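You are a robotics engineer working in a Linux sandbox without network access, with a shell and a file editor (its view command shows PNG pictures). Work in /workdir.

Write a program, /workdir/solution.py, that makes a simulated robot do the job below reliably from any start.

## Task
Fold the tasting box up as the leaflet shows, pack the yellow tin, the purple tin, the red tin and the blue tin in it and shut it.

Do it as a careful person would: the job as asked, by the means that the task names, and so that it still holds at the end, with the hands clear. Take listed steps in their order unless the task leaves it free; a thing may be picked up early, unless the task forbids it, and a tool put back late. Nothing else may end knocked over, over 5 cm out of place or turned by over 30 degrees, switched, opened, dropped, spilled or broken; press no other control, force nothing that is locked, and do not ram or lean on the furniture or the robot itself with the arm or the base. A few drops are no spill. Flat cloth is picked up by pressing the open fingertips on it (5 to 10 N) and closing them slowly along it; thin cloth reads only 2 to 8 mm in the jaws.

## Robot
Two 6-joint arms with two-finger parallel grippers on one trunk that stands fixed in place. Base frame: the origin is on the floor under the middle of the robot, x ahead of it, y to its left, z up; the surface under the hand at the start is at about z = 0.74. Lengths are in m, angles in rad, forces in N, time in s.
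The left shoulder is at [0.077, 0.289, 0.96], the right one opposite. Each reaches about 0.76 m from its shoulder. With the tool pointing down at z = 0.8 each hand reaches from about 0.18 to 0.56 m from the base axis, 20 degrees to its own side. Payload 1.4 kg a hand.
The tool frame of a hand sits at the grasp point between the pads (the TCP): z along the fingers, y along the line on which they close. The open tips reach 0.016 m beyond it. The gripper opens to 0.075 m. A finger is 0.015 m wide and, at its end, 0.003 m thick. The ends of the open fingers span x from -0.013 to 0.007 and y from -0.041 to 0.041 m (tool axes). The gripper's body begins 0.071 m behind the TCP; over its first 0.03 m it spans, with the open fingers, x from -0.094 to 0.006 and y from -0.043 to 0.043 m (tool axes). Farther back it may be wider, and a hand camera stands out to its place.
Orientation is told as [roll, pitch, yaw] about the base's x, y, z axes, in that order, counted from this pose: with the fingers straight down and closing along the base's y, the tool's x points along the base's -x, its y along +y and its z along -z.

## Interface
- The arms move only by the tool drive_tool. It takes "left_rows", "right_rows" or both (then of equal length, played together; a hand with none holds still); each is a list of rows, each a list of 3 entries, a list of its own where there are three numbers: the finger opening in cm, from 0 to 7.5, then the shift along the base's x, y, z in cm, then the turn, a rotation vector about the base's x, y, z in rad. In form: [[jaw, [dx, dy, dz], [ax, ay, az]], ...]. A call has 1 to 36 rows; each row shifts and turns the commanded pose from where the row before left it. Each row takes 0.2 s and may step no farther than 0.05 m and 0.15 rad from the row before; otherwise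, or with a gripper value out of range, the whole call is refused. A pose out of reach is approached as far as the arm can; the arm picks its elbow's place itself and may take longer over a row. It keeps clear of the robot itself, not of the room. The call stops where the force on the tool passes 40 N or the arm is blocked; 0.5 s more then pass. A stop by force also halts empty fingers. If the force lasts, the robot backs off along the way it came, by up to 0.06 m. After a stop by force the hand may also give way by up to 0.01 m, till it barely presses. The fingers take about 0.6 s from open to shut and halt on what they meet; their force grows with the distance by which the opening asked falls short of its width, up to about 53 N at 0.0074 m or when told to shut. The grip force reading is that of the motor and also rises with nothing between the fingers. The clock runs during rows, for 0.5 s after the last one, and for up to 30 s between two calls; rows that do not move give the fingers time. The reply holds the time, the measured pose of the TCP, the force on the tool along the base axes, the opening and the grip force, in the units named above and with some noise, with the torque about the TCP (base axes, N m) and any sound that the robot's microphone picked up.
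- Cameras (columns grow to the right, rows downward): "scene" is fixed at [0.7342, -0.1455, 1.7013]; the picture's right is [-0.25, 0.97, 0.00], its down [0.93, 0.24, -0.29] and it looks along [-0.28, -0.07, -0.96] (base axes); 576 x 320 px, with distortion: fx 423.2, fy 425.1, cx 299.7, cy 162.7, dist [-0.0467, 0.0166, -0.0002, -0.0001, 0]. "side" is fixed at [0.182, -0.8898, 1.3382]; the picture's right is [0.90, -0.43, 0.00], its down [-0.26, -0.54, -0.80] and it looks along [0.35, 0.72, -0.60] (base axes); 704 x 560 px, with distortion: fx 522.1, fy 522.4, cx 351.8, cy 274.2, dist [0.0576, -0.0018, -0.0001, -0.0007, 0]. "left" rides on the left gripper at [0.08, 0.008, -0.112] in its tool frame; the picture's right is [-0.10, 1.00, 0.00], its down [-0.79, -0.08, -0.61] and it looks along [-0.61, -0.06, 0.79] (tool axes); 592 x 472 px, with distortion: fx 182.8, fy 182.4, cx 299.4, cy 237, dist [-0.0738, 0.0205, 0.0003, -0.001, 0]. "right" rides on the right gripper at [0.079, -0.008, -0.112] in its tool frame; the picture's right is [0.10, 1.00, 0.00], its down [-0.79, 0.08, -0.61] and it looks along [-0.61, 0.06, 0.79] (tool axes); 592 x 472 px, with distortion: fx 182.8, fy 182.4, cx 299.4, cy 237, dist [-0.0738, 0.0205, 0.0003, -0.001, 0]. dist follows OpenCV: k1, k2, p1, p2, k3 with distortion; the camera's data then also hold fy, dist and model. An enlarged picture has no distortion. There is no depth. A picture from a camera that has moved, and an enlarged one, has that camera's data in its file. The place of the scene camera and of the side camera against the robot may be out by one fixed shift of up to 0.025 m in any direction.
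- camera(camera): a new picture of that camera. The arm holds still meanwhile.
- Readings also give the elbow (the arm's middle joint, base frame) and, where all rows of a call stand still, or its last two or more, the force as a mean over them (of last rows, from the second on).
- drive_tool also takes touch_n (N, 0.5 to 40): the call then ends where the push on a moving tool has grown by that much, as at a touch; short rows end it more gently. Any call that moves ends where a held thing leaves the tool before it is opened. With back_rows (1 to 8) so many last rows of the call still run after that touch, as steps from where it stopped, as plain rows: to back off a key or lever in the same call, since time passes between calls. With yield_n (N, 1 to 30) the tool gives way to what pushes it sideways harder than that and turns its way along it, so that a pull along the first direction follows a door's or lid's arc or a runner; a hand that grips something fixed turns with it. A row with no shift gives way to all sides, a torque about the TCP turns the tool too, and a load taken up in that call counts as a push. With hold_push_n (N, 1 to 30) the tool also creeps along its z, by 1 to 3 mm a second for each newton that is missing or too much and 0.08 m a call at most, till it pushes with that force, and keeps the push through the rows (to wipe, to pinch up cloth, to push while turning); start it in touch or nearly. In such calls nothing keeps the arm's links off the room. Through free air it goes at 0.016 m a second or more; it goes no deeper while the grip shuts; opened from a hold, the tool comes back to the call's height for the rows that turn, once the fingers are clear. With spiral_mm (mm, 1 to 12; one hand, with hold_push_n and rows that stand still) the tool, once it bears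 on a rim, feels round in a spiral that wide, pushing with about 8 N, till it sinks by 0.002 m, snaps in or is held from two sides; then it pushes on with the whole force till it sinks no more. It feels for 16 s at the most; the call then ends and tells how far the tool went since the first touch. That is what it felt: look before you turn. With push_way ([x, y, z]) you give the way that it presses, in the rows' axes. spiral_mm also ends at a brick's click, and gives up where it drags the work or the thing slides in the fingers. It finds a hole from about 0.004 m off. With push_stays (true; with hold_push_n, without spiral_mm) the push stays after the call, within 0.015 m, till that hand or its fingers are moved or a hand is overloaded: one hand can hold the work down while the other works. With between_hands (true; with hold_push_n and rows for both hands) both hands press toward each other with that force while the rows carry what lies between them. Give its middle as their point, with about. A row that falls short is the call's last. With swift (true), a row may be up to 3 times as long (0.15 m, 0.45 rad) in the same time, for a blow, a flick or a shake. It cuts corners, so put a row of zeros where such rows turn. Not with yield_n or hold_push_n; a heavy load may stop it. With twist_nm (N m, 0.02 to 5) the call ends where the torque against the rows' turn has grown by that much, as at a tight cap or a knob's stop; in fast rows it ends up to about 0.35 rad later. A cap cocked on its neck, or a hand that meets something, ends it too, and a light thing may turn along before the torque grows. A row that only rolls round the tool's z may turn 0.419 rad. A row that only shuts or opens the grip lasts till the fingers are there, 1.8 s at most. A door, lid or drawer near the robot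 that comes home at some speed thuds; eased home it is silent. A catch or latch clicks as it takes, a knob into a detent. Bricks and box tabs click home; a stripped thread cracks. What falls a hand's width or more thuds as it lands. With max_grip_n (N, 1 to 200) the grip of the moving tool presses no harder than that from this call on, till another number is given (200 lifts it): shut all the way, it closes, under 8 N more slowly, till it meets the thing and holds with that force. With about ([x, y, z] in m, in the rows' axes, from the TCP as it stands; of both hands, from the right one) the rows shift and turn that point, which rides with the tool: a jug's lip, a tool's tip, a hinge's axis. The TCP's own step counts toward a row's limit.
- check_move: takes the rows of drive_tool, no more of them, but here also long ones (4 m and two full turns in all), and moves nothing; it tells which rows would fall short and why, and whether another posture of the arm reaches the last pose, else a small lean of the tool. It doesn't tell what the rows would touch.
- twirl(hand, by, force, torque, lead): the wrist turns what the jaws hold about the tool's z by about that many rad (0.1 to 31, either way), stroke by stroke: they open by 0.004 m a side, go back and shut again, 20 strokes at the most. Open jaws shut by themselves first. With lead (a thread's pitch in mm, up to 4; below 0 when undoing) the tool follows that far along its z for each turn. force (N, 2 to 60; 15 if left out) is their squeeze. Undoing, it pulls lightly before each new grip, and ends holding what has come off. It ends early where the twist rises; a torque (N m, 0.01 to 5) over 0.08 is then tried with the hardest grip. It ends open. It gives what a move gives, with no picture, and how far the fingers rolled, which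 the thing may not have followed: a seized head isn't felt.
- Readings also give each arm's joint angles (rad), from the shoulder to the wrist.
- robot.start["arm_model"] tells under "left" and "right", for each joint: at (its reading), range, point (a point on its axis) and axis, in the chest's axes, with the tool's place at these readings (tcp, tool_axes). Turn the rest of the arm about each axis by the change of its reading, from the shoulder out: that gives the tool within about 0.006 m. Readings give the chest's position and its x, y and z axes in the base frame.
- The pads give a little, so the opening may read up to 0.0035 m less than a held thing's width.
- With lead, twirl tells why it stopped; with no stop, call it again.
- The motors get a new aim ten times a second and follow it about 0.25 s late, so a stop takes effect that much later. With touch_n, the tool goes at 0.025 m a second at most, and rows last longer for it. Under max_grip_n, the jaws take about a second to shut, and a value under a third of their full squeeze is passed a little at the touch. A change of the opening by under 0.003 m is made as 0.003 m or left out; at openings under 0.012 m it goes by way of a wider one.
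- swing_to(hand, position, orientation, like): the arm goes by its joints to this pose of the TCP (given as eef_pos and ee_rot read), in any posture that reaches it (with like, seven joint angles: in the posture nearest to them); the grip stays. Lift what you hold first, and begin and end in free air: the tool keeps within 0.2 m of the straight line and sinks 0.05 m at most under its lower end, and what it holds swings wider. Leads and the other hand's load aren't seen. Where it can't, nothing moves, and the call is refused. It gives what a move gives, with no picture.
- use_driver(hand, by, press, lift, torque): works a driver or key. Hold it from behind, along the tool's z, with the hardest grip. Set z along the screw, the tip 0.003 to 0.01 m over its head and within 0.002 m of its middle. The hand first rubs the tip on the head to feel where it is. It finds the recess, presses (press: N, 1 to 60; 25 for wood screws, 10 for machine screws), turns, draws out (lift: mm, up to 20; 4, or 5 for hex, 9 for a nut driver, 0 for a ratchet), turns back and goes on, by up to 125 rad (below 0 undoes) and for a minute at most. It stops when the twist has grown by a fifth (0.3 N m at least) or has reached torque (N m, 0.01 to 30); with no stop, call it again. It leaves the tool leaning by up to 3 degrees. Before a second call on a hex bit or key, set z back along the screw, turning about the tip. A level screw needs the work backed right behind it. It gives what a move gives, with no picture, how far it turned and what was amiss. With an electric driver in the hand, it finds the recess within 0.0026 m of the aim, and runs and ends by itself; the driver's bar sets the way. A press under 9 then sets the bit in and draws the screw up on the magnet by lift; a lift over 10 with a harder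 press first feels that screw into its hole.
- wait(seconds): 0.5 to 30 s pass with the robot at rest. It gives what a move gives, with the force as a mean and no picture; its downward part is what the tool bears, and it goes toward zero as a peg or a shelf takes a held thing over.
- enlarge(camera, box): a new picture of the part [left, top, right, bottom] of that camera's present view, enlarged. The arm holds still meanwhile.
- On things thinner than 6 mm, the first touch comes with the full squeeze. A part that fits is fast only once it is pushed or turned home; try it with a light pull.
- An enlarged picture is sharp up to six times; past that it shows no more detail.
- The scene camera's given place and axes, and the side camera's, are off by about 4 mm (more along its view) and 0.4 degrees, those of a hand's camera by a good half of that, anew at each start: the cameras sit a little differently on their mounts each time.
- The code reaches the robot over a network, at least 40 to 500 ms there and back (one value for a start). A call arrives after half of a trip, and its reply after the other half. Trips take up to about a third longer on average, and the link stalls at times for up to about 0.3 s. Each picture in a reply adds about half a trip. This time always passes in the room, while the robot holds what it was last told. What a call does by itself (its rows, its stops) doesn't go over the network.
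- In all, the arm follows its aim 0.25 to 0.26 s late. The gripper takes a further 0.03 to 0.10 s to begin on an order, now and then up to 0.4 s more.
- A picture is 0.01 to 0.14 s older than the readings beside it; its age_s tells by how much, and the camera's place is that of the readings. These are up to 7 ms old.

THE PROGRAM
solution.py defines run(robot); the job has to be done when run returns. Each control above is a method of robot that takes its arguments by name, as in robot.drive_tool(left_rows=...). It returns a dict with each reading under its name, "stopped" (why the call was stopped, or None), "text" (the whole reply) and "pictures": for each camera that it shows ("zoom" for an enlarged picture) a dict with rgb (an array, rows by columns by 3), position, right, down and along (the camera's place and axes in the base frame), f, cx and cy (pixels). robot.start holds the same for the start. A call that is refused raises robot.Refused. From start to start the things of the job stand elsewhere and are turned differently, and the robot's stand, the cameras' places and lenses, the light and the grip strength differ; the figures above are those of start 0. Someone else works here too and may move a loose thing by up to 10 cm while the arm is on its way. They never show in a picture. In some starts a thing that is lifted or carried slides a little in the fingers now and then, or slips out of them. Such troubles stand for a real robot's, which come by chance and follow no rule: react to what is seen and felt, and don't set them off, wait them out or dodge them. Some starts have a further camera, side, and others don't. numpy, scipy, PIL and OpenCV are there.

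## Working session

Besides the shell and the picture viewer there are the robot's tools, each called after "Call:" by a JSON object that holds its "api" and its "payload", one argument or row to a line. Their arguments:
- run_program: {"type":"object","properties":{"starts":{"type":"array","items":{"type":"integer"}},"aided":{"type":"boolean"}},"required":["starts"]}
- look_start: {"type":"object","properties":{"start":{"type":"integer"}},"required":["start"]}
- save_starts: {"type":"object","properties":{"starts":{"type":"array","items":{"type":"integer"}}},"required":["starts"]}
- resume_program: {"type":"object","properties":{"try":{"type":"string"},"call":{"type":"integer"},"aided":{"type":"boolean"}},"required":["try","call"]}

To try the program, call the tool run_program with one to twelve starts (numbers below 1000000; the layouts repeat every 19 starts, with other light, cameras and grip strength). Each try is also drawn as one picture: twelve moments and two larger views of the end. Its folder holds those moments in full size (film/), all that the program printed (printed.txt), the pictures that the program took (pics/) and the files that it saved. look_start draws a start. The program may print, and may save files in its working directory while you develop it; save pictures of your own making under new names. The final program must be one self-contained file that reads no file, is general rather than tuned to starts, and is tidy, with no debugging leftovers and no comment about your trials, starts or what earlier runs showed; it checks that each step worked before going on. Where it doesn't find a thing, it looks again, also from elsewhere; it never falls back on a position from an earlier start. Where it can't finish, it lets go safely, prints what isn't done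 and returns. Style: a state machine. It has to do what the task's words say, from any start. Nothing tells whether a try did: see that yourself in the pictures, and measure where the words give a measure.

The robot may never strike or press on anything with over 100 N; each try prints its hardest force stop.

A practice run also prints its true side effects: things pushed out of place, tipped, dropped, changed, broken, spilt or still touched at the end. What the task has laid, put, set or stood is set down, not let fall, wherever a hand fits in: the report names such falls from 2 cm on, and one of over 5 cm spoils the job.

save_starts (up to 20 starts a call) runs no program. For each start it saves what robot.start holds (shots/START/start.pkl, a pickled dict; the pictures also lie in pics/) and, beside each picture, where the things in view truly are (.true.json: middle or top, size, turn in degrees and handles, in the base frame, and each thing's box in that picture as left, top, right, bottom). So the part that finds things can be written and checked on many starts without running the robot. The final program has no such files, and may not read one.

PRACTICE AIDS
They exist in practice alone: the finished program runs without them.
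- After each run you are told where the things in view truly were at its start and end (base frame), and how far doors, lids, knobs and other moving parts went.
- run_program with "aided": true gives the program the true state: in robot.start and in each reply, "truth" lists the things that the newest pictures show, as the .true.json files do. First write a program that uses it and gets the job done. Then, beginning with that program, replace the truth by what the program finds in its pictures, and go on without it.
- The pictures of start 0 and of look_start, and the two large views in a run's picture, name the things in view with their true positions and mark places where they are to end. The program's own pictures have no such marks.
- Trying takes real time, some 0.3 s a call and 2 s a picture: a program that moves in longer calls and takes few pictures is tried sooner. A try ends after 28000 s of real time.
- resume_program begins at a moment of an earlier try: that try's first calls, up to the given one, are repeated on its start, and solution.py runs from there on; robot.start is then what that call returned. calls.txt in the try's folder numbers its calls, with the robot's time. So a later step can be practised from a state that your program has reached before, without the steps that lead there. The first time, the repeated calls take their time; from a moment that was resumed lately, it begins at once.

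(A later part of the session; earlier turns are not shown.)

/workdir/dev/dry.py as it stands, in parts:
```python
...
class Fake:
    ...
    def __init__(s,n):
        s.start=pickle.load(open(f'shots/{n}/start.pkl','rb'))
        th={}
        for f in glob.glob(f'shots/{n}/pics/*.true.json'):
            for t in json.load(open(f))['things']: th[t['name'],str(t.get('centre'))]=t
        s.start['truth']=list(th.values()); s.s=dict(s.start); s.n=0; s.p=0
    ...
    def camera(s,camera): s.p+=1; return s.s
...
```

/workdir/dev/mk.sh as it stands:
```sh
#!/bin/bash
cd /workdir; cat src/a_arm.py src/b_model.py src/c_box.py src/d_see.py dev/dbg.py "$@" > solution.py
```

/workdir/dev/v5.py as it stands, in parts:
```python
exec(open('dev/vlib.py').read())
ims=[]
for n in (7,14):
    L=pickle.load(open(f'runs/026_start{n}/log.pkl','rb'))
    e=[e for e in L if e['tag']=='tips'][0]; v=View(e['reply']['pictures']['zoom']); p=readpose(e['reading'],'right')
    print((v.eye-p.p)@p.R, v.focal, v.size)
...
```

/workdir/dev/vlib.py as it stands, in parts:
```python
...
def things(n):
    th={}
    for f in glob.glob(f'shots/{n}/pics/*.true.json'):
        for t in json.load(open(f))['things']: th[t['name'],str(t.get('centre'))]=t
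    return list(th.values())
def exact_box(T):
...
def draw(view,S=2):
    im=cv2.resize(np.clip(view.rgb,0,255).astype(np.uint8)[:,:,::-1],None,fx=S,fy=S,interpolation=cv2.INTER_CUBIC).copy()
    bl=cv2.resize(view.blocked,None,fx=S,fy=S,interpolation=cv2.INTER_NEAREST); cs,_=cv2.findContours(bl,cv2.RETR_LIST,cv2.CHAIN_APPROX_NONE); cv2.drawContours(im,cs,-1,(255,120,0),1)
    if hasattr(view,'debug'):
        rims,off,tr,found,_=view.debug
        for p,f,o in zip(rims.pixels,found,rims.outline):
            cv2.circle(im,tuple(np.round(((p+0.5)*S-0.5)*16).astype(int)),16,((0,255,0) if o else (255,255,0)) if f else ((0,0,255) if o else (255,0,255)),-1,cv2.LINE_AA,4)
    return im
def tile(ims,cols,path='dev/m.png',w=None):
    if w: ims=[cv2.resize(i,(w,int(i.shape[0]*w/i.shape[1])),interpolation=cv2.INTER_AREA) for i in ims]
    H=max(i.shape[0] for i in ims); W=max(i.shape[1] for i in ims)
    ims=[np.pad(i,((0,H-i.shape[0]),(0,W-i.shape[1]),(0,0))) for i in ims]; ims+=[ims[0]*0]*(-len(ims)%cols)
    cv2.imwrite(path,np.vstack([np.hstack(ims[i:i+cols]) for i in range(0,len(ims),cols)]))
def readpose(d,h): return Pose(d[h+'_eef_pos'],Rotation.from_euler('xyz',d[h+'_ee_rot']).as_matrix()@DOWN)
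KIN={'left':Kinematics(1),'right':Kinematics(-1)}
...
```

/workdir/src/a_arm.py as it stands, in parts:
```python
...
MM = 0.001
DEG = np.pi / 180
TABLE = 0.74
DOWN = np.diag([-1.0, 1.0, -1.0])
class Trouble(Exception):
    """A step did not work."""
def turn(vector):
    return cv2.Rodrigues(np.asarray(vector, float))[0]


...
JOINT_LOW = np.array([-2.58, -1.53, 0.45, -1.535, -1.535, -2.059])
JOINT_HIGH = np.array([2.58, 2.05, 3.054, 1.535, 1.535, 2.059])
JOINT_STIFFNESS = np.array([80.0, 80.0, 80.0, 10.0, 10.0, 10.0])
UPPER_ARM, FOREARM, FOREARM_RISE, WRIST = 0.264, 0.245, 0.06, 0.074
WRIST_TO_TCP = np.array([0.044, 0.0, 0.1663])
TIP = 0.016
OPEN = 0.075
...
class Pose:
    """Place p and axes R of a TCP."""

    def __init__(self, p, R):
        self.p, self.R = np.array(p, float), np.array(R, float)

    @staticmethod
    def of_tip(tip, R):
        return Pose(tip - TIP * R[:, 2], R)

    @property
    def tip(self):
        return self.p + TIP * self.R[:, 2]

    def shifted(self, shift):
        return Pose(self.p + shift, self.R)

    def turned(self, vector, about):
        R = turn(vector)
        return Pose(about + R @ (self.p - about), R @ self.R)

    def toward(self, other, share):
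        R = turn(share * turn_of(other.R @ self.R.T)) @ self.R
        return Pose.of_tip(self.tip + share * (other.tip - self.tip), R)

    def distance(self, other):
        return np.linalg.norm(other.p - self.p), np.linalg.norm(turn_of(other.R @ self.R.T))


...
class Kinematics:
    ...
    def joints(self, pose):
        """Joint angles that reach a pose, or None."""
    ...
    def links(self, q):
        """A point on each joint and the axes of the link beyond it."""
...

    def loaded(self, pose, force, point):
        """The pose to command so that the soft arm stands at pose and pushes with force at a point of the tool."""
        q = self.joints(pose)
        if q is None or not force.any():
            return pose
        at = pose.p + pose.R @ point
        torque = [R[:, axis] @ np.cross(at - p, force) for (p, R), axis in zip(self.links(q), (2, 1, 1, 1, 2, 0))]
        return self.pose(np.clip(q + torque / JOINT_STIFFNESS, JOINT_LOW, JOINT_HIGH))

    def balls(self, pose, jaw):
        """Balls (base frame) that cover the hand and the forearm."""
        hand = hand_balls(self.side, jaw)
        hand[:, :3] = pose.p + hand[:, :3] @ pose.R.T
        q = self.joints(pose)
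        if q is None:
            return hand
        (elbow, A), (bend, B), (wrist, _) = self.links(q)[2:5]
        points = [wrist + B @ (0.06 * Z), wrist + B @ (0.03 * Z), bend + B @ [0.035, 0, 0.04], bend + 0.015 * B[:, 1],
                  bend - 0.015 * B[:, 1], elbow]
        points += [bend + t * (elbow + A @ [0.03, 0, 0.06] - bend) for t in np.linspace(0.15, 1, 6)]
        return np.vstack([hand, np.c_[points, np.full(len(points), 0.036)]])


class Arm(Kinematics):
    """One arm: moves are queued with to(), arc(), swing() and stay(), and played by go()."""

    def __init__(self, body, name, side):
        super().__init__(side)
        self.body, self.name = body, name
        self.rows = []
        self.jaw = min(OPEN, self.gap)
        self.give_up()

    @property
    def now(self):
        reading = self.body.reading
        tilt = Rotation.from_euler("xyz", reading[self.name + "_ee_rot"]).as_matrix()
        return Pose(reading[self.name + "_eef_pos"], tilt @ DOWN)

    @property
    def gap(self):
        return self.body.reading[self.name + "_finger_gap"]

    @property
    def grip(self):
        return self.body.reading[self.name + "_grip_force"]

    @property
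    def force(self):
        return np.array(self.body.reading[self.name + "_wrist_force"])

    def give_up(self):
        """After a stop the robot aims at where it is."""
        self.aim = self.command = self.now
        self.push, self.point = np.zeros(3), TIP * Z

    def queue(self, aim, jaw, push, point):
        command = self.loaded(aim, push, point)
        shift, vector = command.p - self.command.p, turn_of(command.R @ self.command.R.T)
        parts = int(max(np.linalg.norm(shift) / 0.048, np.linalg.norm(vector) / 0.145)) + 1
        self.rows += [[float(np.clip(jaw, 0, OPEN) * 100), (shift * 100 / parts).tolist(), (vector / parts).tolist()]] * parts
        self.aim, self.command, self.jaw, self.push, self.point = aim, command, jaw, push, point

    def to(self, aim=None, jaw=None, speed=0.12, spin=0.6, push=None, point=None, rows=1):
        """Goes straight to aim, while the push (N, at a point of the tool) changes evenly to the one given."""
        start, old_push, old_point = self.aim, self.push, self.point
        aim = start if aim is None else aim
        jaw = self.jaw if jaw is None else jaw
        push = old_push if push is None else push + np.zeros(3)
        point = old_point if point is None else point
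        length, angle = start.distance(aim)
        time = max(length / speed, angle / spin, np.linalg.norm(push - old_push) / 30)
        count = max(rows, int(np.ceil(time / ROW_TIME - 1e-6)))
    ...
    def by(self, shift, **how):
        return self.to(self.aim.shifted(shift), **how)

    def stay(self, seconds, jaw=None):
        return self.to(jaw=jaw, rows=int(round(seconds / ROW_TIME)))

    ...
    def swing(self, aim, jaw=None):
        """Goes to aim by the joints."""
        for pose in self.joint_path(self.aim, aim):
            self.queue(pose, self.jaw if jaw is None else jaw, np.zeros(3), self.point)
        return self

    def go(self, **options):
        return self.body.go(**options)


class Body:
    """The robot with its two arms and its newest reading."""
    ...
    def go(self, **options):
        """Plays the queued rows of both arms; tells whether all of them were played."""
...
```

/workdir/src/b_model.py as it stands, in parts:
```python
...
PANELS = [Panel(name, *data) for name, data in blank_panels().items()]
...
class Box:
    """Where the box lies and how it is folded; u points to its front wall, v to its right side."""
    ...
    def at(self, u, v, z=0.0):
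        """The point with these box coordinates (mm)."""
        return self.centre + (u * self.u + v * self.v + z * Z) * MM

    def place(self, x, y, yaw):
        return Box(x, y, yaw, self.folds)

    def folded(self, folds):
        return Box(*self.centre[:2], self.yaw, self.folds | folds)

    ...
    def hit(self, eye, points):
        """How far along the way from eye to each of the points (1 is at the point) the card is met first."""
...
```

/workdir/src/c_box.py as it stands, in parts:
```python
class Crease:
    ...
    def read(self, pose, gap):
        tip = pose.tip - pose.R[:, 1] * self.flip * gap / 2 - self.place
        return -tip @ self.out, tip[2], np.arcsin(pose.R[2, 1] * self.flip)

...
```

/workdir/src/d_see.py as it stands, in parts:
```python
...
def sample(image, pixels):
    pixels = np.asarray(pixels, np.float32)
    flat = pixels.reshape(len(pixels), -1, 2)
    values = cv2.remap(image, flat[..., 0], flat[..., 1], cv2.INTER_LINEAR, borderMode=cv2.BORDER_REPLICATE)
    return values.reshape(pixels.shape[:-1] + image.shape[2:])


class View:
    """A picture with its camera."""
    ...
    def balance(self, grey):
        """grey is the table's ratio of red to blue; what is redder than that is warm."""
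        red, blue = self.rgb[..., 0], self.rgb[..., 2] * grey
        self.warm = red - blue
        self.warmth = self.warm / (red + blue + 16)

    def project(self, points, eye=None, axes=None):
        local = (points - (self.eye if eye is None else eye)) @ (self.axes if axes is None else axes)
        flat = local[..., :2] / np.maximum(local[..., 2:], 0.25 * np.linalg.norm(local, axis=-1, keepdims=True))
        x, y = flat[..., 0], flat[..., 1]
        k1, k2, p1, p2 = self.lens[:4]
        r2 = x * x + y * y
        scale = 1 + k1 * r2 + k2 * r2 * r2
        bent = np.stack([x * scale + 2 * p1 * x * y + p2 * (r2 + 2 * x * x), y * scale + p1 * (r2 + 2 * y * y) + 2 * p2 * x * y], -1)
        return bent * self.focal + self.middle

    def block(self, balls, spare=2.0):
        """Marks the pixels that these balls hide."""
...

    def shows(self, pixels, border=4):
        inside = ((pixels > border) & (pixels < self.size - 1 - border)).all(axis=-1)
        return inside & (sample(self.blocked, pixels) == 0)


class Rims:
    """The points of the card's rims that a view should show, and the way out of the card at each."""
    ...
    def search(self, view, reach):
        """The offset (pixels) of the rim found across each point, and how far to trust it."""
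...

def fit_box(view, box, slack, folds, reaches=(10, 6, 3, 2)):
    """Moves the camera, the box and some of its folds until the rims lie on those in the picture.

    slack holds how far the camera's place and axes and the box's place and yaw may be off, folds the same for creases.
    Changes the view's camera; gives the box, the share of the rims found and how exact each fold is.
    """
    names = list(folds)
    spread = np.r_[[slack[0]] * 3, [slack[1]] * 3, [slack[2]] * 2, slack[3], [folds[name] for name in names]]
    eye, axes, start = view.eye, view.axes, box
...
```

View /workdir/dev/m.png

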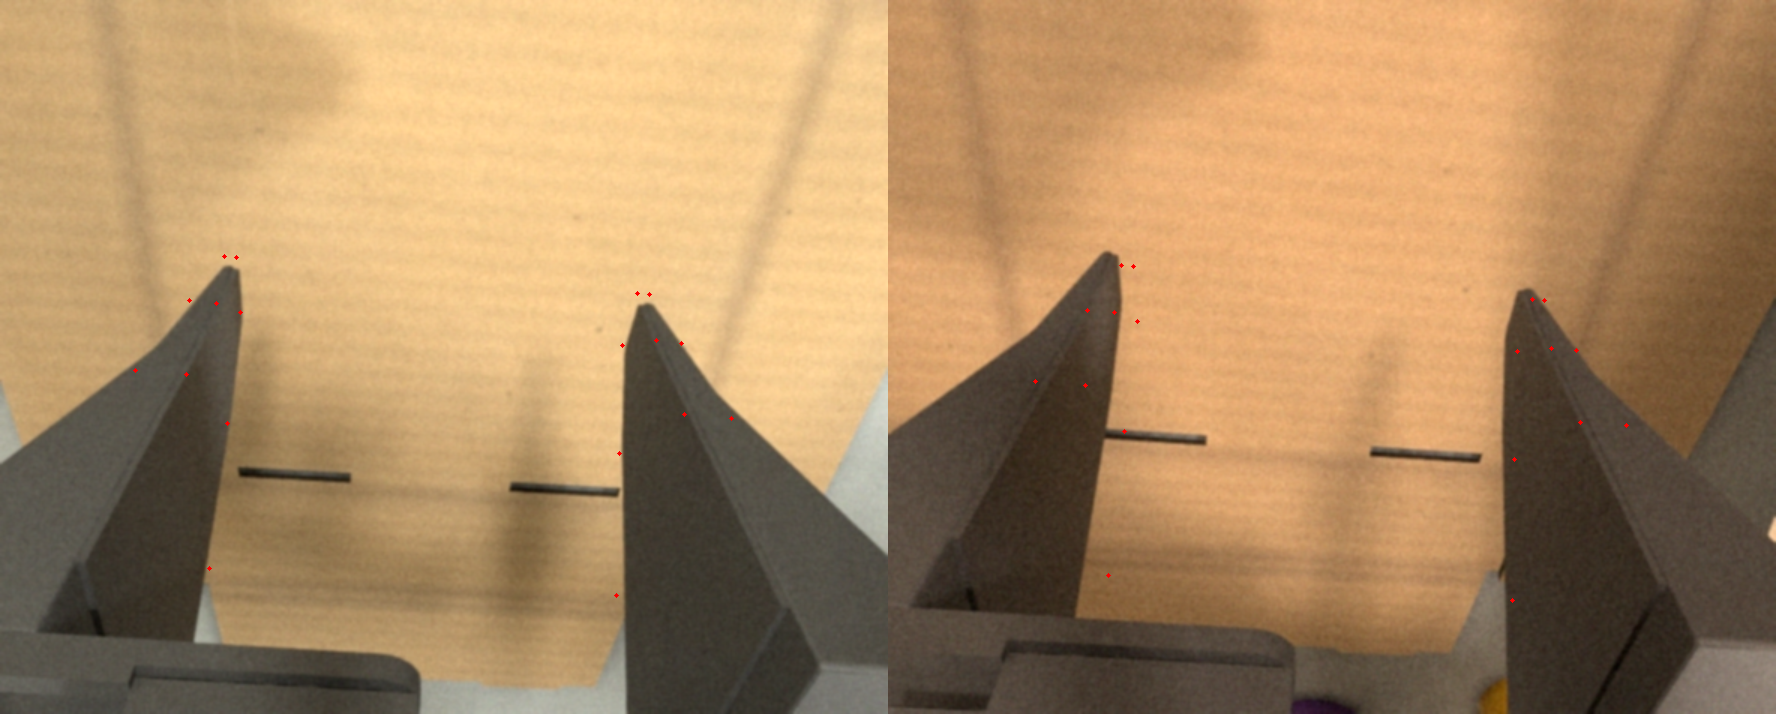

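```bash
cd /workdir; cat > dev/v6.py <<'E'
exec(open('dev/vlib.py').read())
data=[]
for n in range(19):
    d=pickle.load(open(f'shots/{n}/start.pkl','rb'))
    for h in KIN: data.append((n,h,View(d['pictures'][h]),readpose(d,h)))
def outline(m):
    # inner edge (on the pad face) then tip then outer front edge
    return np.array([(m[0],0,-40),(m[1],0,-5),(m[2],0,m[3]),(m[4],0,m[3]),(m[4],m[5],m[3]),(7,m[6],m[7]),(7,m[8],-45)])
CNT=[8,7,4,2,8,10]
def pts(m):
    o=outline(m); P=np.vstack([a+np.outer((np.arange(c)+.5)/c,b-a) for a,b,c in zip(o,o[1:],CNT)]); T=np.repeat(np.diff(o,axis=0),CNT,axis=0); T=T/np.linalg.norm(T,axis=1,keepdims=True)
    return np.vstack([(P+[0,37.5,0])*[1,s,1] for s in(1,-1)])*MM,np.vstack([T*[1,s,1]*s for s in(1,-1)])
m=np.array([-55,-24,-5,15,6,2.3,6,-8,25.]); sh=np.zeros((len(data),3))
for reach in(8,6,4,3,2,2):
    obs=[]
    P,T=pts(m)
    for (n,h,v,p),s in zip(data,sh):
        W=p.p+(P-s)@p.R.T; px=v.project(W); t=v.project(W+T@p.R.T*MM)-px; nr=t[:,::-1]*[1,-1]; nr/=np.linalg.norm(nr,axis=1,keepdims=True)
        if nr[0]@(v.project(p.p)-px[0])<0: nr=-nr
        st=np.arange(-reach-2,reach+3); pr=sample(v.rgb.mean(2),px[:,None]+st[:,None]*nr[:,None]); g=pr[:,2:]-pr[:,:-2]
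        k=g[:,1:-1].argmax(1)+1; r=np.arange(len(k)); a,b,c=g[r,k-1],g[r,k],g[r,k+1]
        obs.append((px+(st[1:-1][k]+np.clip(0.5*(c-a)/np.maximum(2*b-a-c,1e-6),-.5,.5))[:,None]*nr,nr,np.clip((b-5)/10,0,1)))
    def res(x):
        P,_=pts(x[:9]); S=x[9:].reshape(-1,3)*MM
        return np.concatenate([w*np.sum((v.project(p.p+(P-s)@p.R.T)-o)*nr,1)/0.5 for (n,h,v,p),s,(o,nr,w) in zip(data,S,obs)]+[S.ravel()/0.003,S.mean(0)/0.00002])
    x=least_squares(res,np.r_[m,sh.ravel()/MM],loss='cauchy',max_nfev=12).x; m=x[:9]; sh=x[9:].reshape(-1,3)*MM
    print(reach,m,np.median(np.abs(res(x)))*0.5)
for (n,h,v,p),s in zip(data,sh): print(n,h[0],np.round(s*1e3,1),np.round((v.eye-p.p)@p.R*1e3,1),end=' | ' if h=='left' else '\n')
print(sh.std(0),sh[::2].mean(0)*1e3,sh[1::2].mean(0)*1e3)
ims=[]
for (n,h,v,p),s in list(zip(data,sh))[:6]:
    im=cv2.resize(np.clip(v.rgb*1.5,0,255).astype(np.uint8)[190:330,190:410,::-1],None,fx=3,fy=3,interpolation=cv2.INTER_CUBIC).copy()
    for q in v.project(p.p+(pts(m)[0]-s)@p.R.T): cv2.circle(im,tuple(np.round(((q-[190,190]+0.5)*3-0.5)*16).astype(int)),16,(0,0,255),-1,cv2.LINE_AA,4)
    ims.append(im)
tile(ims,3)
E
python3 dev/v6.py
```

```text
8 [-42.27  -19.768  -5.38   14.249   6.466   2.696   6.934 -11.52   20.047] 0.14607562075997738
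6 [-43.889 -21.371  -6.025  14.313   5.608   2.661   6.58  -14.239  19.379] 0.1056227389912895
4 [-43.958 -21.484  -6.04   14.328   5.546   2.662   6.543 -14.359  19.328] 0.09540010730031942
3 [-43.955 -21.49   -6.029  14.324   5.551   2.658   6.549 -14.374  19.331] 0.09597961715712985
2 [-43.959 -21.485  -6.029  14.317   5.556   2.659   6.549 -14.373  19.336] 0.09445867219880225
2 [-43.956 -21.487  -6.028  14.317   5.554   2.66    6.547 -14.373  19.334] 0.0950369764573806
0 l [-0.3  1.   1.6] [  79.3    8.4 -111.9] | 0 r [-1.2 -0.4 -0.3] [  79.5   -8.1 -112. ]
1 l [ 0.5  1.  -2. ] [  78.5    7.9 -112.3] | 1 r [-2.2  3.3 -0.8] [  79.8   -7.7 -112.3]
2 l [-1.2 -0.3  0.1] [  78.7    8.3 -112.2] | 2 r [0.4 2.1 0.5] [  79.9   -7.4 -112.1]
3 l [-4.4 -0.8 -1.3] [  79.5    8.5 -111.3] | 3 r [-2.   0.8 -0.5] [  79.9   -7.7 -112.3]
4 l [0.1 2.1 2.2] [  78.6    7.1 -112.1] | 4 r [-1.1  0.1  3.2] [  79.5   -7.3 -112.2]
5 l [ 0.2  0.3 -0.6] [  78.8    7.6 -111.8] | 5 r [-1.4 -0.2 -1.3] [  79.8   -7.2 -112.3]
6 l [-3.2 -0.6  0.1] [  80.3    7.  -112.2] | 6 r [-3.3  1.2  3.8] [  78.8   -7.7 -112. ]
7 l [1.9 0.5 0. ] [  78.7    7.8 -112.2] | 7 r [-0.4  0.5 -0.9] [  79.7   -7.5 -112. ]
8 l [-2.6  0.5 -1.3] [  79.5    8.6 -112. ] | 8 r [ 0.4 -0.8  2.2] [  79.8   -7.9 -112.1]
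9 l [0.8 1.3 4.9] [  78.7    7.6 -112.1] | 9 r [-5.4  1.2  0.6] [  79.9   -7.4 -111.9]
10 l [ 1.6  1.5 -1.5] [  78.3    7.5 -112.1] | 10 r [ 1.7  0.5 -4.9] [  80.1   -7.3 -112.4]
11 l [-0.8  1.1 -1.2] [  78.9    7.  -112.1] | 11 r [-0.6  0.7 -1.3] [  79.6   -7.3 -112.2]
12 l [-3.  -2.1  2.9] [  79.9    8.7 -112.3] | 12 r [-0.6 -1.8 -0.5] [  79.6   -8.7 -112.1]
13 l [ 1.6 -1.2  1.8] [  80.1    8.1 -112.3] | 13 r [ 0.1  1.5 -5.4] [  79.1   -8.4 -112.5]
14 l [-1.6 -1.1  5.7] [  80.1    8.2 -112.1] | 14 r [-2.4  2.8 -2.4] [  79.6   -8.  -111.9]
15 l [-2.4  1.2 -3.2] [  80.1    7.1 -112. ] | 15 r [-2.   3.   2.9] [  79.1   -7.7 -112.2]
16 l [ 3.   1.7 -4.2] [  78.5    7.3 -112. ] | 16 r [-0.6  1.   0.4] [  79.8   -7.5 -112.4]
17 l [ 0.1 -0.2  1.4] [  78.7    7.8 -112.1] | 17 r [-4.2  0.4  0.9] [  79.9   -7.6 -112.1]
18 l [ 0.7 -1.2 -2. ] [  78.5    8.1 -111.9] | 18 r [-2.6  1.3  0.5] [  79.9   -7.4 -112.3]
[0.002 0.001 0.002] [-0.469  0.252  0.174] [-1.459  0.907 -0.175]
```

View /workdir/dev/m.png

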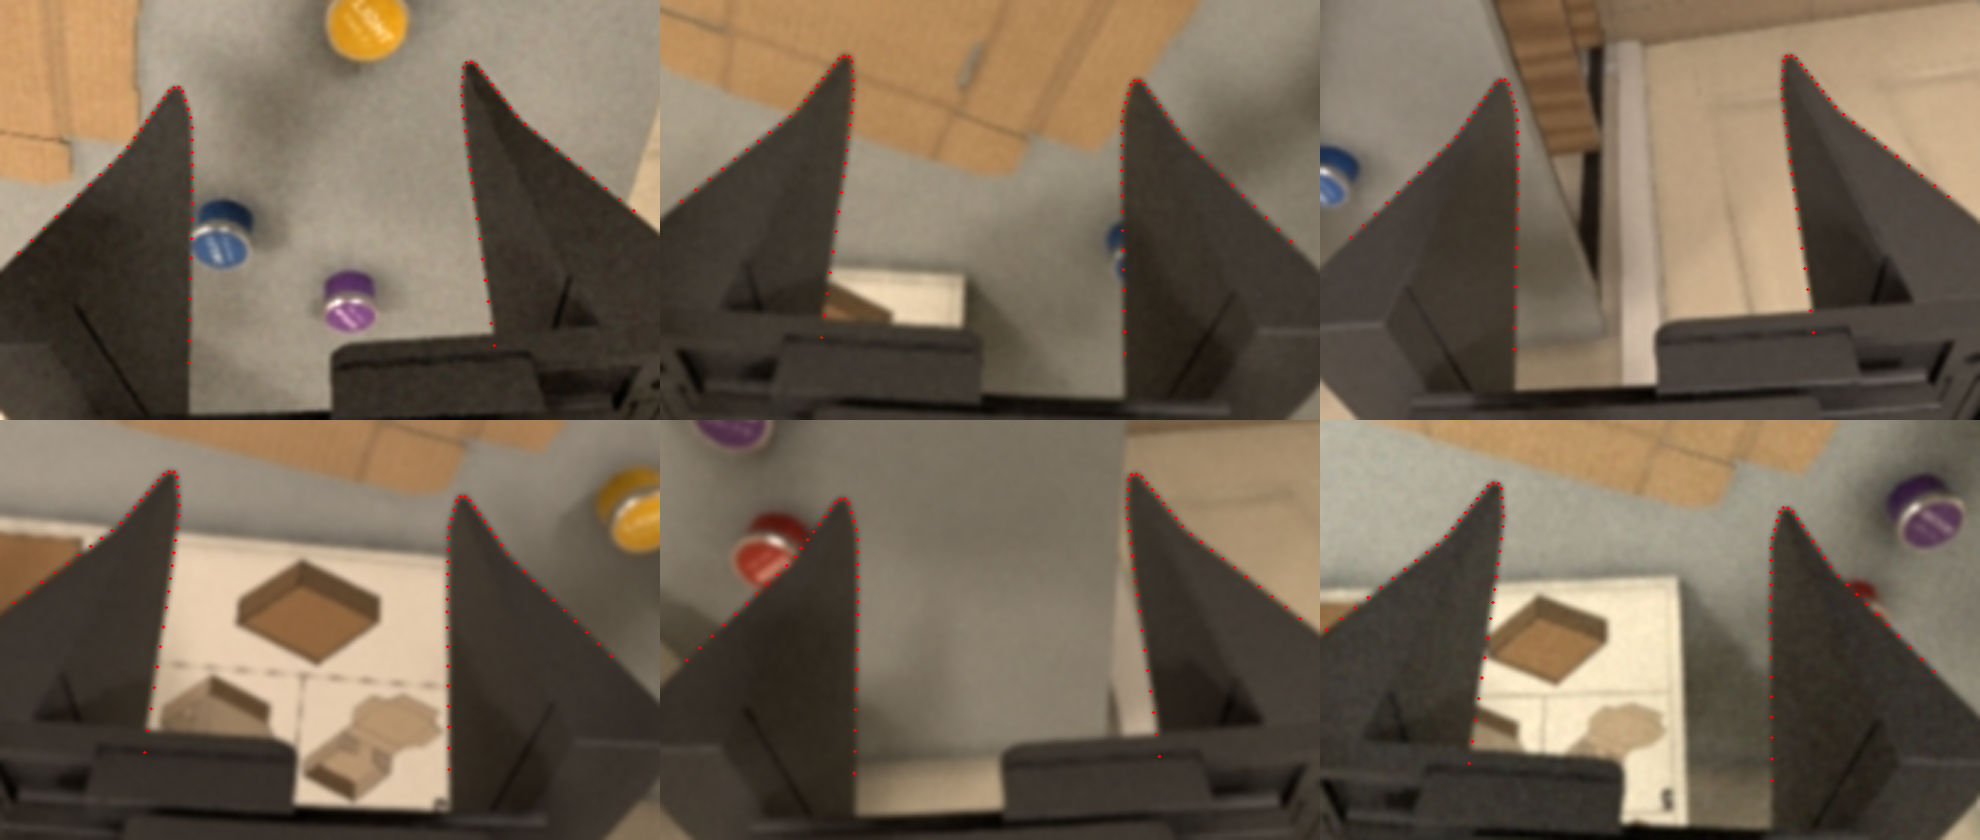

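```bash
cd /workdir; python3 - <<'E'
s=open('src/a_arm.py').read()
s=s.replace('''UPPER_ARM, FOREARM,''','''JOINT_FLEX = np.array([0.0005, 0.0005, 0.0005, 0.009, 0.009, 0.009])
HAND_WEIGHT, HAND_MIDDLE = np.array([0, 0, -9.0]), np.array([-0.04, 0, -0.11])
UPPER_ARM, FOREARM,''')
a=s.index('    def loaded('); b=s.index('    def balls(')
s=s[:a]+'''    def rates(self, q, at):
        """How a point that rides on the hand moves (3 rows) and how the hand turns (3 rows) with each joint."""
        axes = [(p, R[:, axis]) for (p, R), axis in zip(self.links(q), (2, 1, 1, 1, 2, 0))]
        points, ways = np.array(axes).transpose(1, 0, 2)
        return np.vstack([np.cross(ways, at - points).T, ways.T])

    def torques(self, q, pose, force, point):
        return force @ self.rates(q, pose.p + pose.R @ point)[:3]

'''+s[b:]
a=s.index('class Arm('); b=s.index('    @property\n    def gap')
s=s[:a]+'''class Arm(Kinematics):
    """One arm: moves are queued with to(), by(), swing() and stay(), and played by go().

    Its poses are true ones: offset holds by how much the joints stand off their readings.
    """

    def __init__(self, body, name, side):
        super().__init__(side)
        self.body, self.name = body, name
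        self.rows, self.offset = [], np.zeros(6)
        self.jaw = min(OPEN, self.gap)
        self.give_up()

    @property
    def read(self):
        reading = self.body.reading
        tilt = Rotation.from_euler("xyz", reading[self.name + "_ee_rot"]).as_matrix()
        return Pose(reading[self.name + "_eef_pos"], tilt @ DOWN)

    @property
    def now(self):
        pose = self.read
        q = self.joints(pose)
        if q is None:
            return pose
        load = self.torques(q, pose, HAND_WEIGHT, HAND_MIDDLE) - self.torques(q, pose, self.push, self.point)
        return self.pose(q + self.offset + JOINT_FLEX * load)

'''+s[b:]
s=s.replace('''        self.aim = self.command = self.now
        self.push, self.point = np.zeros(3), TIP * Z
''','''        self.push, self.point = np.zeros(3), TIP * Z
        self.aim, self.command = self.now, self.read

    def correct(self, offset):
        q = self.joints(self.aim)
        if q is not None:
            self.aim = self.pose(q + offset - self.offset)
        self.offset = offset

    def loaded(self, aim, push, point):
        """What to command so that the soft arm stands at aim and pushes as asked at a point of the tool."""
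        q = self.joints(aim)
        if q is None:
            raise Trouble("the %s arm cannot reach there" % self.name)
        load = self.torques(q, aim, push, point)
        sag = JOINT_FLEX * (self.torques(q, aim, HAND_WEIGHT, HAND_MIDDLE) - load)
        return self.pose(np.clip(q - self.offset - sag + load / JOINT_STIFFNESS, JOINT_LOW - [0, 0, 0.15, 0, 0, 0], JOINT_HIGH))
''')
open('src/a_arm.py','w').write(s)

s=open('src/d_see.py').read()
a=s.index('def fit_box(')
s=s[:a]+'''def fit_box(view, box, prior, folds, reaches):
    """Moves the camera, the box and some of its folds until the rims lie on those in the picture.

    prior is the covariance of the camera's place and turn and the box's place and yaw; folds tells how far creases may
    be off. Changes the view's camera. Gives the box, the change, its covariance and the share of the outline found.
    """
    names = list(folds)
    spread = np.diag(np.r_[np.zeros(9), [folds[name] for name in names]])
    spread[:9, :9] = np.linalg.cholesky(prior)
    eye, axes, start = view.eye, view.axes, box

    def state(x):
        moved = start.place(*(start.centre[:2] + x[6:8]), start.yaw + x[8])
        return eye + x[:3], turn(x[3:6]) @ axes, moved.folded({n: start.folds[n] + d for n, d in zip(names, x[9:])})

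    def across(x):
        new_eye, new_axes, moved = state(x)
        return np.sum((view.project(rims.points(moved), new_eye, new_axes) - rims.pixels) * rims.normal, axis=1)

    x, nudges = np.zeros(len(spread)), 1e-5 * np.eye(len(spread))
    for reach in reaches:
        rims = Rims(view, box)
        if rims.outline.sum() < 15:
            return start, None, None, 0.0
        offset, trust = rims.search(view, reach)
        slope = np.column_stack([across(spread @ x + nudge) for nudge in nudges]) / 1e-5 @ spread
        step = np.zeros(len(x))
        for width in (reach, reach / 2, reach / 3, reach / 4, reach / 4):
            weight = trust / (1 + ((offset - slope @ step) / max(width, 0.8)) ** 2) ** 2 / (0.5 + 0.25 * reach) ** 2
            system = slope.T @ (slope * weight[:, None]) + np.eye(len(x))
            step = np.linalg.solve(system, slope.T @ (weight * offset) - x)
        x = x + step
        view.eye, view.axes, box = state(spread @ x)
    found = (np.abs(offset - slope @ step) < 1.2) & (trust > 0.1)
    view.debug = (rims, offset, trust, found, None)
    share = np.average(found[rims.outline], weights=rims.weight[rims.outline])
    return box, spread @ x, spread @ np.linalg.solve(system, spread.T), share


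def search_box(view, box, shifts, yaws):
    """The place among these shifts and turns of the box where it covers most card and has least card around it."""
    frames = box.frames()
    inside = np.vstack([(0.8 * p.rim[::4] + 0.2 * p.corners.mean(axis=0)) @ frames[p.name][0].T + frames[p.name][1] for p in PANELS])
    grid = np.stack(np.meshgrid(np.arange(-380, 240, 18.0), np.arange(-190, 191, 18.0), [0.0]), -1).reshape(-1, 3)
    ground = box.centre + grid @ frames[None][0].T * MM
    covered = np.isfinite(box.hit(view.eye, ground))
    apart = np.linalg.norm(ground[:, None] - ground[covered], axis=2).min(axis=1)
    around = ground[(apart > 10 * MM) & (apart < 38 * MM)]
    points = np.vstack([inside, around]) - box.centre
    signs = np.r_[np.full(len(inside), 1 / len(inside)), np.full(len(around), -1 / len(around))]
    card = cv2.GaussianBlur(np.where(view.blocked > 0, 0, view.card() - 0.5).astype(np.float32), (0, 0), 2)
    card[[0, -1]] = card[:, [0, -1]] = 0
    best = (-np.inf, box)
    for yaw in yaws:
        scores = sample(card, view.project(points @ turn(yaw * Z).T + box.centre + shifts[:, None])) @ signs
        if scores.max() > best[0]:
            best = (scores.max(), box.place(*(box.centre + shifts[scores.argmax()])[:2], box.yaw + yaw))
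    return best[1]


def square_grid(half, step):
    steps = np.arange(-half, half + step / 2, step)
    return np.stack(np.meshgrid(steps, steps, [0.0]), -1).reshape(-1, 3)


FINGER_OUTLINE = np.array([(-43, 0, -40), (-20.5, 0, -5), (-5, 0, 14.3), (6.5, 0, 14.3), (6.5, 2.66, 14.3), (8, 6.55, -14.4),
                           (8, 19.3, -45)]) * MM


def camera_slip(view, pose, gap):
    """How far (tool axes) a hand's camera sits from its given place, by the outline of the fingers in its picture."""
    edges, counts = np.diff(FINGER_OUTLINE, axis=0), [8, 7, 4, 2, 8, 10]
    half = np.vstack([a + np.outer((np.arange(n) + 0.5) / n, e) for a, e, n in zip(FINGER_OUTLINE, edges, counts)]) + gap / 2 * Y
    ways = np.repeat(edges, counts, axis=0) / 20
    points = pose.p + np.vstack([half, half * [1, -1, 1]]) @ pose.R.T
    ways = np.vstack([ways, ways * [-1, 1, -1]]) @ pose.R.T
    slip, rows = np.zeros(3), np.arange(len(points))
    for reach in (9, 6, 3, 2):
        pixels = view.project(points - slip)
        normal = (view.project(points - slip + ways) - pixels)[:, ::-1] * [1, -1]
        normal *= np.sign(normal[0] @ (view.project(pose.p) - pixels[0])) / np.linalg.norm(normal, axis=1, keepdims=True)
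        steps = np.arange(-reach - 2, reach + 3)
        profile = sample(view.rgb.mean(axis=2), pixels[:, None] + steps[:, None] * normal[:, None])
        rise = profile[:, 2:] - profile[:, :-2]
        best = rise[:, 1:-1].argmax(axis=1) + 1
        left, mid, right = rise[rows, best - 1], rise[rows, best], rise[rows, best + 1]
        found = pixels + (steps[best + 1] + np.clip(0.5 * (right - left) / np.maximum(2 * mid - left - right, 1e-6), -0.5, 0.5))[:, None] * normal
        trust = np.clip((mid - 5) / 10, 0, 1)
        slip = least_squares(lambda s: np.r_[2 * trust * np.sum((view.project(points - s) - found) * normal, axis=1), s / 0.004],
                             slip, loss="cauchy", x_scale=MM).x
    return slip @ pose.R


class Eyes:
    """Keeps one estimate of where the box is and of how far the arms and the scene camera are off their readings."""

    BOX, SCENE = slice(0, 3), slice(3, 9)
    LASTING, PASSING = {"left": slice(9, 15), "right": slice(15, 21)}, {"left": slice(21, 27), "right": slice(27, 33)}
    PASSING_SPREAD = np.array([0.15, 0.2, 0.25, 0.45, 0.45, 0.3]) * DEG

    def __init__(self, body):
        self.body, self.box, self.mounts, self.greys = body, None, {}, {}
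        lasting = np.array([0.5, 0.7, 0.9, 1.8, 1.8, 2.5]) * DEG
        self.state = np.zeros(33)
        self.spread = np.diag(np.r_[np.ones(3), [0.013] * 3, [0.3 * DEG] * 3, lasting, lasting, np.tile(self.PASSING_SPREAD, 2)] ** 2)

    def picture(self, camera):
        return self.body.robot.camera(camera=camera)["pictures"][camera]

    def view(self, arm=None, picture=None):
        """A new picture of a hand's camera or the scene camera, placed as well as is known, with the arms masked."""
        name = arm.name if arm else "scene"
        view = View(picture or self.picture(name))
        if arm:
            read, now = arm.read, arm.now
            if name not in self.mounts:
                self.mounts[name] = ((view.eye - read.p) @ read.R + camera_slip(view, read, arm.gap), read.R.T @ view.axes)
            view.eye, view.axes = now.p + now.R @ self.mounts[name][0], now.R @ self.mounts[name][1]
        else:
            view.eye, view.axes = view.eye + self.state[3:6], turn(self.state[6:9]) @ view.axes
        for other in self.body.arms:
            view.block(other.balls(other.now, other.gap), 2 if other is arm else 10)
        view.block_trunk()
        pixels = view.project(square_grid(0.3, 0.01) * [0.55, 1, 0] + [0.42, -0.05, TABLE])
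        colours = sample(view.rgb, pixels)[view.shows(pixels)] + 1
        if len(colours) > 800 or name not in self.greys:
            self.greys[name] = np.percentile(colours[:, 0] / colours[:, 2], 15) if len(colours) else 1.15
        view.balance(self.greys[name])
        return view

    def forget(self, part, spread):
        self.state[part] = 0
        self.spread[part, :] = self.spread[:, part] = 0
        self.spread[part, part] = np.diag(np.square(spread))

    def moved(self, box=None, shift=0.003, yaw=1 * DEG):
        """The box may have moved by about this much, from where it was or from the place given."""
        self.box = box or self.box
        self.spread[self.BOX, self.BOX] += np.diag(np.square([shift, shift, yaw]))

    def fit(self, view, arm=None, folds=None, reaches=(8, 5, 3, 2), enough=0.55):
        """Fits the box to a view and learns from it; tells whether it was found there."""
        link = np.zeros((9, len(self.state)))
        link[6:, self.BOX] = np.eye(3)
        if arm:
            link[:6, self.LASTING[arm.name]] = link[:6, self.PASSING[arm.name]] = arm.rates(arm.joints(arm.now), view.eye)
            self.spread[self.PASSING[arm.name], self.PASSING[arm.name]] += np.diag(self.PASSING_SPREAD ** 2)
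        else:
            link[:6, self.SCENE] = np.eye(6)
        prior = link @ self.spread @ link.T + np.diag(np.r_[[0.2 * MM] * 3, [0.1 * DEG] * 3, [1e-5] * 3] ** 2)
        eye, axes = view.eye, view.axes
        box, change, spread, share = fit_box(view, self.box, prior, folds or {}, reaches)
        self.share = share
        if share < enough:
            view.eye, view.axes = eye, axes
            return False
        gain = np.linalg.solve(prior, link @ self.spread).T
        self.state += gain @ change[:9]
        self.spread -= gain @ (prior - spread[:9, :9]) @ gain.T
        self.box, self.doubt = box, dict(zip(folds or {}, np.sqrt(np.diag(spread)[9:])))
        for each in self.body.arms:
            each.correct(self.state[self.LASTING[each.name]] + self.state[self.PASSING[each.name]])
        return True
'''
s=s.replace('''    def project(self''','''    def card(self):
        """How much like card each pixel is, from 0 to 1."""
        return np.clip((self.warmth - 0.06) / 0.08, 0, 1) * np.clip((0.42 - self.warmth) / 0.08, 0, 1)

    def project(self''',1)
s=s.replace('''    def shows(self''','''    def block_trunk(self):
        """Marks the pixels that the beam in front of the robot hides."""
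        for y in np.arange(-0.42, 0.41, 0.04):
            for x in (0.02, 0.08):
                corners = np.array([(x + a, y + b, z) for a in (0, 0.062) for b in (0, 0.04) for z in (0.78, 0.842)])
                if (((corners - self.eye) @ self.axes[:, 2]) > 0.02).all():
                    cv2.fillConvexPoly(self.blocked, cv2.convexHull(np.round(self.project(corners)).astype(np.int32)), 1)

    def shows(self''',1)
open('src/d_see.py','w').write(s)
E
cat >> dev/vlib.py <<'E'
class Stub:
    def __init__(s,d): s.start=d
def set_reading(body,d):
    body.reading=d
    for a in body.arms: a.give_up()
E
cat > dev/v7.py <<'E'
exec(open('dev/vlib.py').read())
ims=[]
for n in range(19):
    d=pickle.load(open(f'shots/{n}/start.pkl','rb')); T=exact_box(things(n)); body=Body(Stub(d)); eyes=Eyes(body); out=[]
    for arm in(None,body.right):
        v=eyes.view(arm,d['pictures'][arm.name if arm else 'scene']); t=time.time()
        b=search_box(v,Box(0.38,-0.1,90*DEG),square_grid(0.24,0.016),np.arange(-64,65,8)*DEG)
        out+=[np.round((b.centre-T.centre)[:2]*1e3),round((b.yaw-T.yaw)/DEG)]
        if not arm: eyes.box=b; eyes.forget(eyes.BOX,[0.02,0.02,0.1])
        ok=eyes.fit(v,arm,reaches=(20,14,10,6,3,2)); b=eyes.box
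        out+=['q%.2f'%eyes.share,np.round((b.centre-T.centre)[:2]*1e3,1),round((b.yaw-T.yaw)/DEG,1),'%.1fs |'%(time.time()-t)]
        if n in(2,13,16): ims+=[draw(v,1),cv2.cvtColor((v.card()*255).astype(np.uint8),8)]
    px=v.project(np.array([T.at(u,w) for u in range(-250,150,20) for w in(-40,0,40)])); print(n,*out,np.percentile(sample(v.warmth,px)[v.shows(px)],[5,50,95]))
tile(ims,4,w=490)
for n in (7,14):
    L=pickle.load(open(f'runs/026_start{n}/log.pkl','rb')); T=exact_box(L[-4]['reply']['truth']); d=pickle.load(open(f'shots/{n}/start.pkl','rb'))
    body=Body(Stub(d)); eyes=Eyes(body); eyes.box=T.place(*(T.centre[:2]+0.005),T.yaw+0.03); eyes.forget(eyes.BOX,[0.02,0.02,0.1])
    eyes.fit(eyes.view(None,d['pictures']['scene']),None,reaches=(20,14,10,6,3,2))
    for a in body.arms: eyes.view(a,d['pictures'][a.name])
    for e in L:
        if e['tag'] not in('free','load'): continue
        set_reading(body,e['reading']); arm=getattr(body,e['cam']); arm.push=e['push'][body.arms.index(arm)]
        rel=lambda:np.array([eyes.box.u,eyes.box.v,Z])@(arm.now.tip-eyes.box.centre); r0=rel()
        eyes.fit(eyes.view(arm,e['reply']['pictures'][e['cam']]),arm,reaches=(20,14,10,6,3,2)); b=eyes.box
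        print(n,e['cam'][0],e['tag'],'q%.2f'%eyes.share,'box',np.round((b.centre-T.centre)[:2]*1e3,1),round((b.yaw-T.yaw)/DEG,1),'surprise',np.round((rel()-r0)*1e3,1),'tipz %.1f'%(rel()[2]*1e3))
E
python3 dev/v7.py
```

```text
0 [-13. -19.] 0 q0.96 [-13.3 -15.3] -0.3 0.7s | [ 3. 29.] 0 q0.91 [-12.5  -6.4] -0.3 0.7s | [0.209 0.222 0.236]
1 [-20. -13.] -2 q1.00 [-16.7  -9.4] 0.1 0.7s | [-4. 19.] -2 q0.95 [ 4.3 -8.3] 0.1 0.6s | [0.207 0.22  0.228]
2 [ 8. -4.] -4 q0.98 [-4.3 -2.6] -0.1 0.6s | [-8. -4.] 4 q0.94 [ 6.4 -3.6] -0.1 0.6s | [0.205 0.219 0.234]
3 [ -9. -13.] 357 q0.97 [-13.9 -12.3] 360.3 0.6s | [  7. -13.] 365 q0.89 [-1.2  5. ] 360.3 0.6s | [0.203 0.209 0.225]
4 [-7. 17.] 363 q0.98 [-4.9 12.1] 359.6 0.6s | [9. 1.] 363 q0.94 [-5.5  4.2] 359.6 0.7s | [0.211 0.221 0.228]
5 [ -3. -16.] 357 q0.99 [-12.2 -11.8] 359.8 0.7s | [-3. 16.] 357 q0.86 [-6.2 -3.5] 359.7 0.7s | [0.208 0.218 0.227]
6 [17. -4.] -2 q0.99 [15.9 -1.1] -0.1 0.7s | [ 1. -4.] -2 q0.97 [-0.5  0.1] -0.1 0.7s | [0.196 0.221 0.228]
7 [-2.  3.] 4 q0.98 [-8.5 -1. ] -0.2 0.7s | [-2. 35.] 4 q0.96 [-3.5 -3.7] -0.2 0.7s | [0.204 0.214 0.226]
8 [ -4. -22.] 0 q0.99 [ -4.4 -18.6] -0.2 0.7s | [-4. -6.] 0 q0.98 [-0.6 -3.3] -0.3 0.7s | [0.195 0.219 0.227]
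9 [-17.  -2.] 360 q0.99 [-15.3  -1.5] 360.5 0.7s | [15. -2.] 360 q0.97 [-11.    3.7] 360.6 0.6s | [0.209 0.219 0.229]
10 [-11.   4.] 357 q0.93 [-15.    1.7] 359.9 0.6s | [  5. -12.] 357 q0.92 [4.6 3.5] 359.9 0.6s | [0.213 0.223 0.237]
11 [-3. 25.] 357 q1.00 [-5.4 23.3] 360.1 0.6s | [13. -7.] 357 q0.93 [-3.8  3.7] 360.1 0.6s | [0.212 0.237 0.257]
12 [ 13. -26.] -2 q0.94 [  8.2 -18.5] -0.3 0.6s | [13. 22.] -2 q0.91 [-5.7 -4.7] -0.3 0.6s | [0.209 0.221 0.23 ]
13 [36. -8.] 357 q0.75 [20.9 -7.1] 360.1 0.7s | [-12.   8.] 357 q0.94 [ 3.5 -6.5] 360.1 0.6s | [0.205 0.216 0.231]
14 [  5. -23.] 3 q0.99 [  4.5 -19.7] 0.1 0.6s | [ 5. -7.] 3 q0.92 [-0.1 -3.4] 0.1 0.6s | [0.203 0.216 0.226]
15 [15.  9.] 2 q0.99 [11.9  7.8] 0.4 0.6s | [-17. -39.] 2 q0.98 [10.3  2. ] 0.4 0.7s | [0.207 0.219 0.23 ]
16 [-14.  21.] 361 q0.96 [-14.2  15.7] 360.5 0.7s | [18.  5.] 353 q0.94 [-0.8  1.1] 360.5 0.7s | [0.206 0.219 0.266]
17 [0. 3.] -2 q1.00 [-8.4  8.9] 0.1 0.7s | [16.  3.] -2 q0.97 [-10.4  -0.5] 0.1 0.7s | [0.215 0.226 0.234]
18 [-19.   2.] -3 q0.99 [-16.4  -2.7] 0.2 0.7s | [-19.   2.] -3 q0.95 [ 5.3 -3.3] 0.1 0.7s | [0.202 0.21  0.217]
7 r free q0.97 box [-3.7 -1.3] -0.2 surprise [-5.   4.5 -1.5] tipz 95.0
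7 r free q0.95 box [-3.7 -1.7] -0.2 surprise [-0.7 -1.4 -0.3] tipz 140.1
7 r free q0.98 box [-3.5 -1.6] -0.2 surprise [-0.7  0.6 -0.3] tipz 127.8
7 r free q0.88 box [-4.  -1.9] -0.2 surprise [ 1.7 -0.4  0.9] tipz 129.0
7 r free q0.90 box [-4.6 -1.9] -0.2 surprise [-1.5  0.6 -1.1] tipz 114.4
7 r free q0.95 box [-4.6 -2. ] -0.2 surprise [-0.6 -1.4 -1.6] tipz 93.5
7 r free q0.98 box [-4.2 -2. ] -0.2 surprise [ 0.5  0.9 -0.1] tipz 72.2
7 r free q0.96 box [-3.9 -1.7] -0.2 surprise [1.5 0.2 2.9] tipz 128.9
7 r free q0.86 box [-4.5 -1.7] -0.2 surprise [ 0.3 -1.2  0.8] tipz 70.3
7 r free q0.92 box [-5.3 -1.5] -0.2 surprise [-1.2  0.6 -1. ] tipz 72.3
7 r free q0.96 box [-5.4 -1.6] -0.2 surprise [0.9 0.2 0.7] tipz 86.2
7 r free q0.77 box [-5.2 -1.5] -0.2 surprise [-0.7  0.8 -0.6] tipz 62.7
7 r free q0.67 box [-5.2 -1.5] -0.2 surprise [-0.9 -1.2 -0.1] tipz 18.2
7 r load q0.72 box [-5.3 -1.5] -0.2 surprise [ 0.2 -0.7  0.9] tipz 2.6
7 r load q0.75 box [-5.3 -1.5] -0.2 surprise [-0.2 -0.9  0.2] tipz 2.5
7 r load q0.76 box [-5.3 -1.5] -0.2 surprise [2.7 0.2 0.6] tipz 2.4
7 l free q0.92 box [-6.3 -0.1] 0.0 surprise [ 3.2  3.  -3.4] tipz 86.7
7 l free q0.91 box [-6.4  0.1] 0.0 surprise [ 0.7 -0.5 -1.4] tipz 92.6
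7 l free q0.91 box [-6.5  0.2] 0.0 surprise [-2.1  1.4  0.4] tipz 130.1
7 l free q0.84 box [-6.6  0.4] 0.1 surprise [ 1.4 -0.8 -1.1] tipz 77.4
7 l free q0.92 box [-6.6  0.3] 0.0 surprise [-0.1  0.5  0. ] tipz 94.0
7 l free q0.95 box [-6.6  0.4] 0.1 surprise [-0.7  0.2  1.1] tipz 127.6
7 l free q0.95 box [-6.5  0.3] 0.0 surprise [ 1.1 -1.   0.4] tipz 60.4
7 l free q0.89 box [-6.5  0.3] 0.0 surprise [-0.   0.3 -1. ] tipz 125.8
7 l free q0.95 box [-6.5  0.4] 0.0 surprise [-1.9  0.5  0.5] tipz 70.7
7 l free q0.83 box [-6.7  0.6] 0.1 surprise [ 2.1 -1.4 -0.4] tipz 85.8
7 l free q0.93 box [-6.8  0.6] 0.1 surprise [-0.9  2.4  1.9] tipz 100.1
14 r free q0.89 box [1.2 2.4] 0.1 surprise [-6.3 -7.9  2. ] tipz 98.0
14 r free q0.98 box [3.1 1.7] 0.3 surprise [-1.6 -1.1 -2.8] tipz 133.9
14 r free q0.97 box [1.2 1.4] 0.2 surprise [ 3.1 -0.5  4.1] tipz 138.1
14 r free q0.95 box [0.1 0.9] 0.3 surprise [-3.5 -1.6 -2.7] tipz 126.5
14 r free q0.89 box [0.3 0.4] 0.3 surprise [2.3 0.  0.5] tipz 123.3
14 r free q0.96 box [0.1 0.2] 0.3 surprise [-1.5 -0.5 -0.9] tipz 114.9
14 r free q0.94 box [0.2 0.5] 0.3 surprise [-1.9 -1.  -2.7] tipz 84.6
14 r free q0.70 box [0.4 0.5] 0.3 surprise [1.  0.5 1. ] tipz 66.0
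14 r free q0.97 box [1.  0.9] 0.3 surprise [ 1.4 -0.9  4.3] tipz 135.7
14 r free q0.91 box [1.1 1. ] 0.3 surprise [-0.5 -1.6 -1.1] tipz 67.3
14 r free q0.97 box [0.8 1.1] 0.3 surprise [-0.3  0.8 -0.6] tipz 77.6
14 r free q0.79 box [0.9 1.2] 0.2 surprise [-1.8  0.4 -0.7] tipz 59.4
14 r free q0.78 box [0.9 1.3] 0.2 surprise [ 0.6  0.3 -0.2] tipz 13.5
14 r load q0.88 box [0.9 1.3] 0.2 surprise [ 1.1 -0.5  0.2] tipz 2.6
14 r load q0.88 box [0.9 1.3] 0.2 surprise [ 0.8 -0.9  0.5] tipz 2.5
14 r load q0.88 box [0.9 1.3] 0.2 surprise [1.3 0.9 0.2] tipz 2.7
14 l free q0.92 box [1.4 0.4] 0.1 surprise [2.7 1.1 2.4] tipz 93.8
14 l free q0.81 box [ 1.7 -0.4] 0.1 surprise [-2.6  2.2 -1.1] tipz 88.4
14 l free q0.86 box [ 1.4 -0.3] 0.1 surprise [0.2 1.6 0.2] tipz 95.6
14 l free q0.88 box [ 1.4 -0.3] 0.2 surprise [ 1.6 -0.5 -2.2] tipz 62.8
14 l free q0.93 box [ 1.5 -0.5] 0.1 surprise [-0.8  0.4  2.2] tipz 133.8
14 l free q0.84 box [ 1.8 -0.8] 0.1 surprise [ 1.5 -0.3 -2.7] tipz 84.5
14 l free q0.91 box [ 1.7 -0.8] 0.1 surprise [0.7 0.6 0.3] tipz 70.7
14 l free q0.67 box [ 1.7 -0.8] 0.1 surprise [-2.3 -0.6  2.3] tipz 102.1
14 l free q0.86 box [ 1.4 -0.7] 0.2 surprise [ 0.4  0.8 -2.6] tipz 106.9
14 l free q0.95 box [ 1.3 -0.8] 0.2 surprise [ 0.1 -0.8  1.4] tipz 132.8
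14 l free q0.96 box [ 1.3 -0.8] 0.2 surprise [1.  1.1 0.4] tipz 63.0
```

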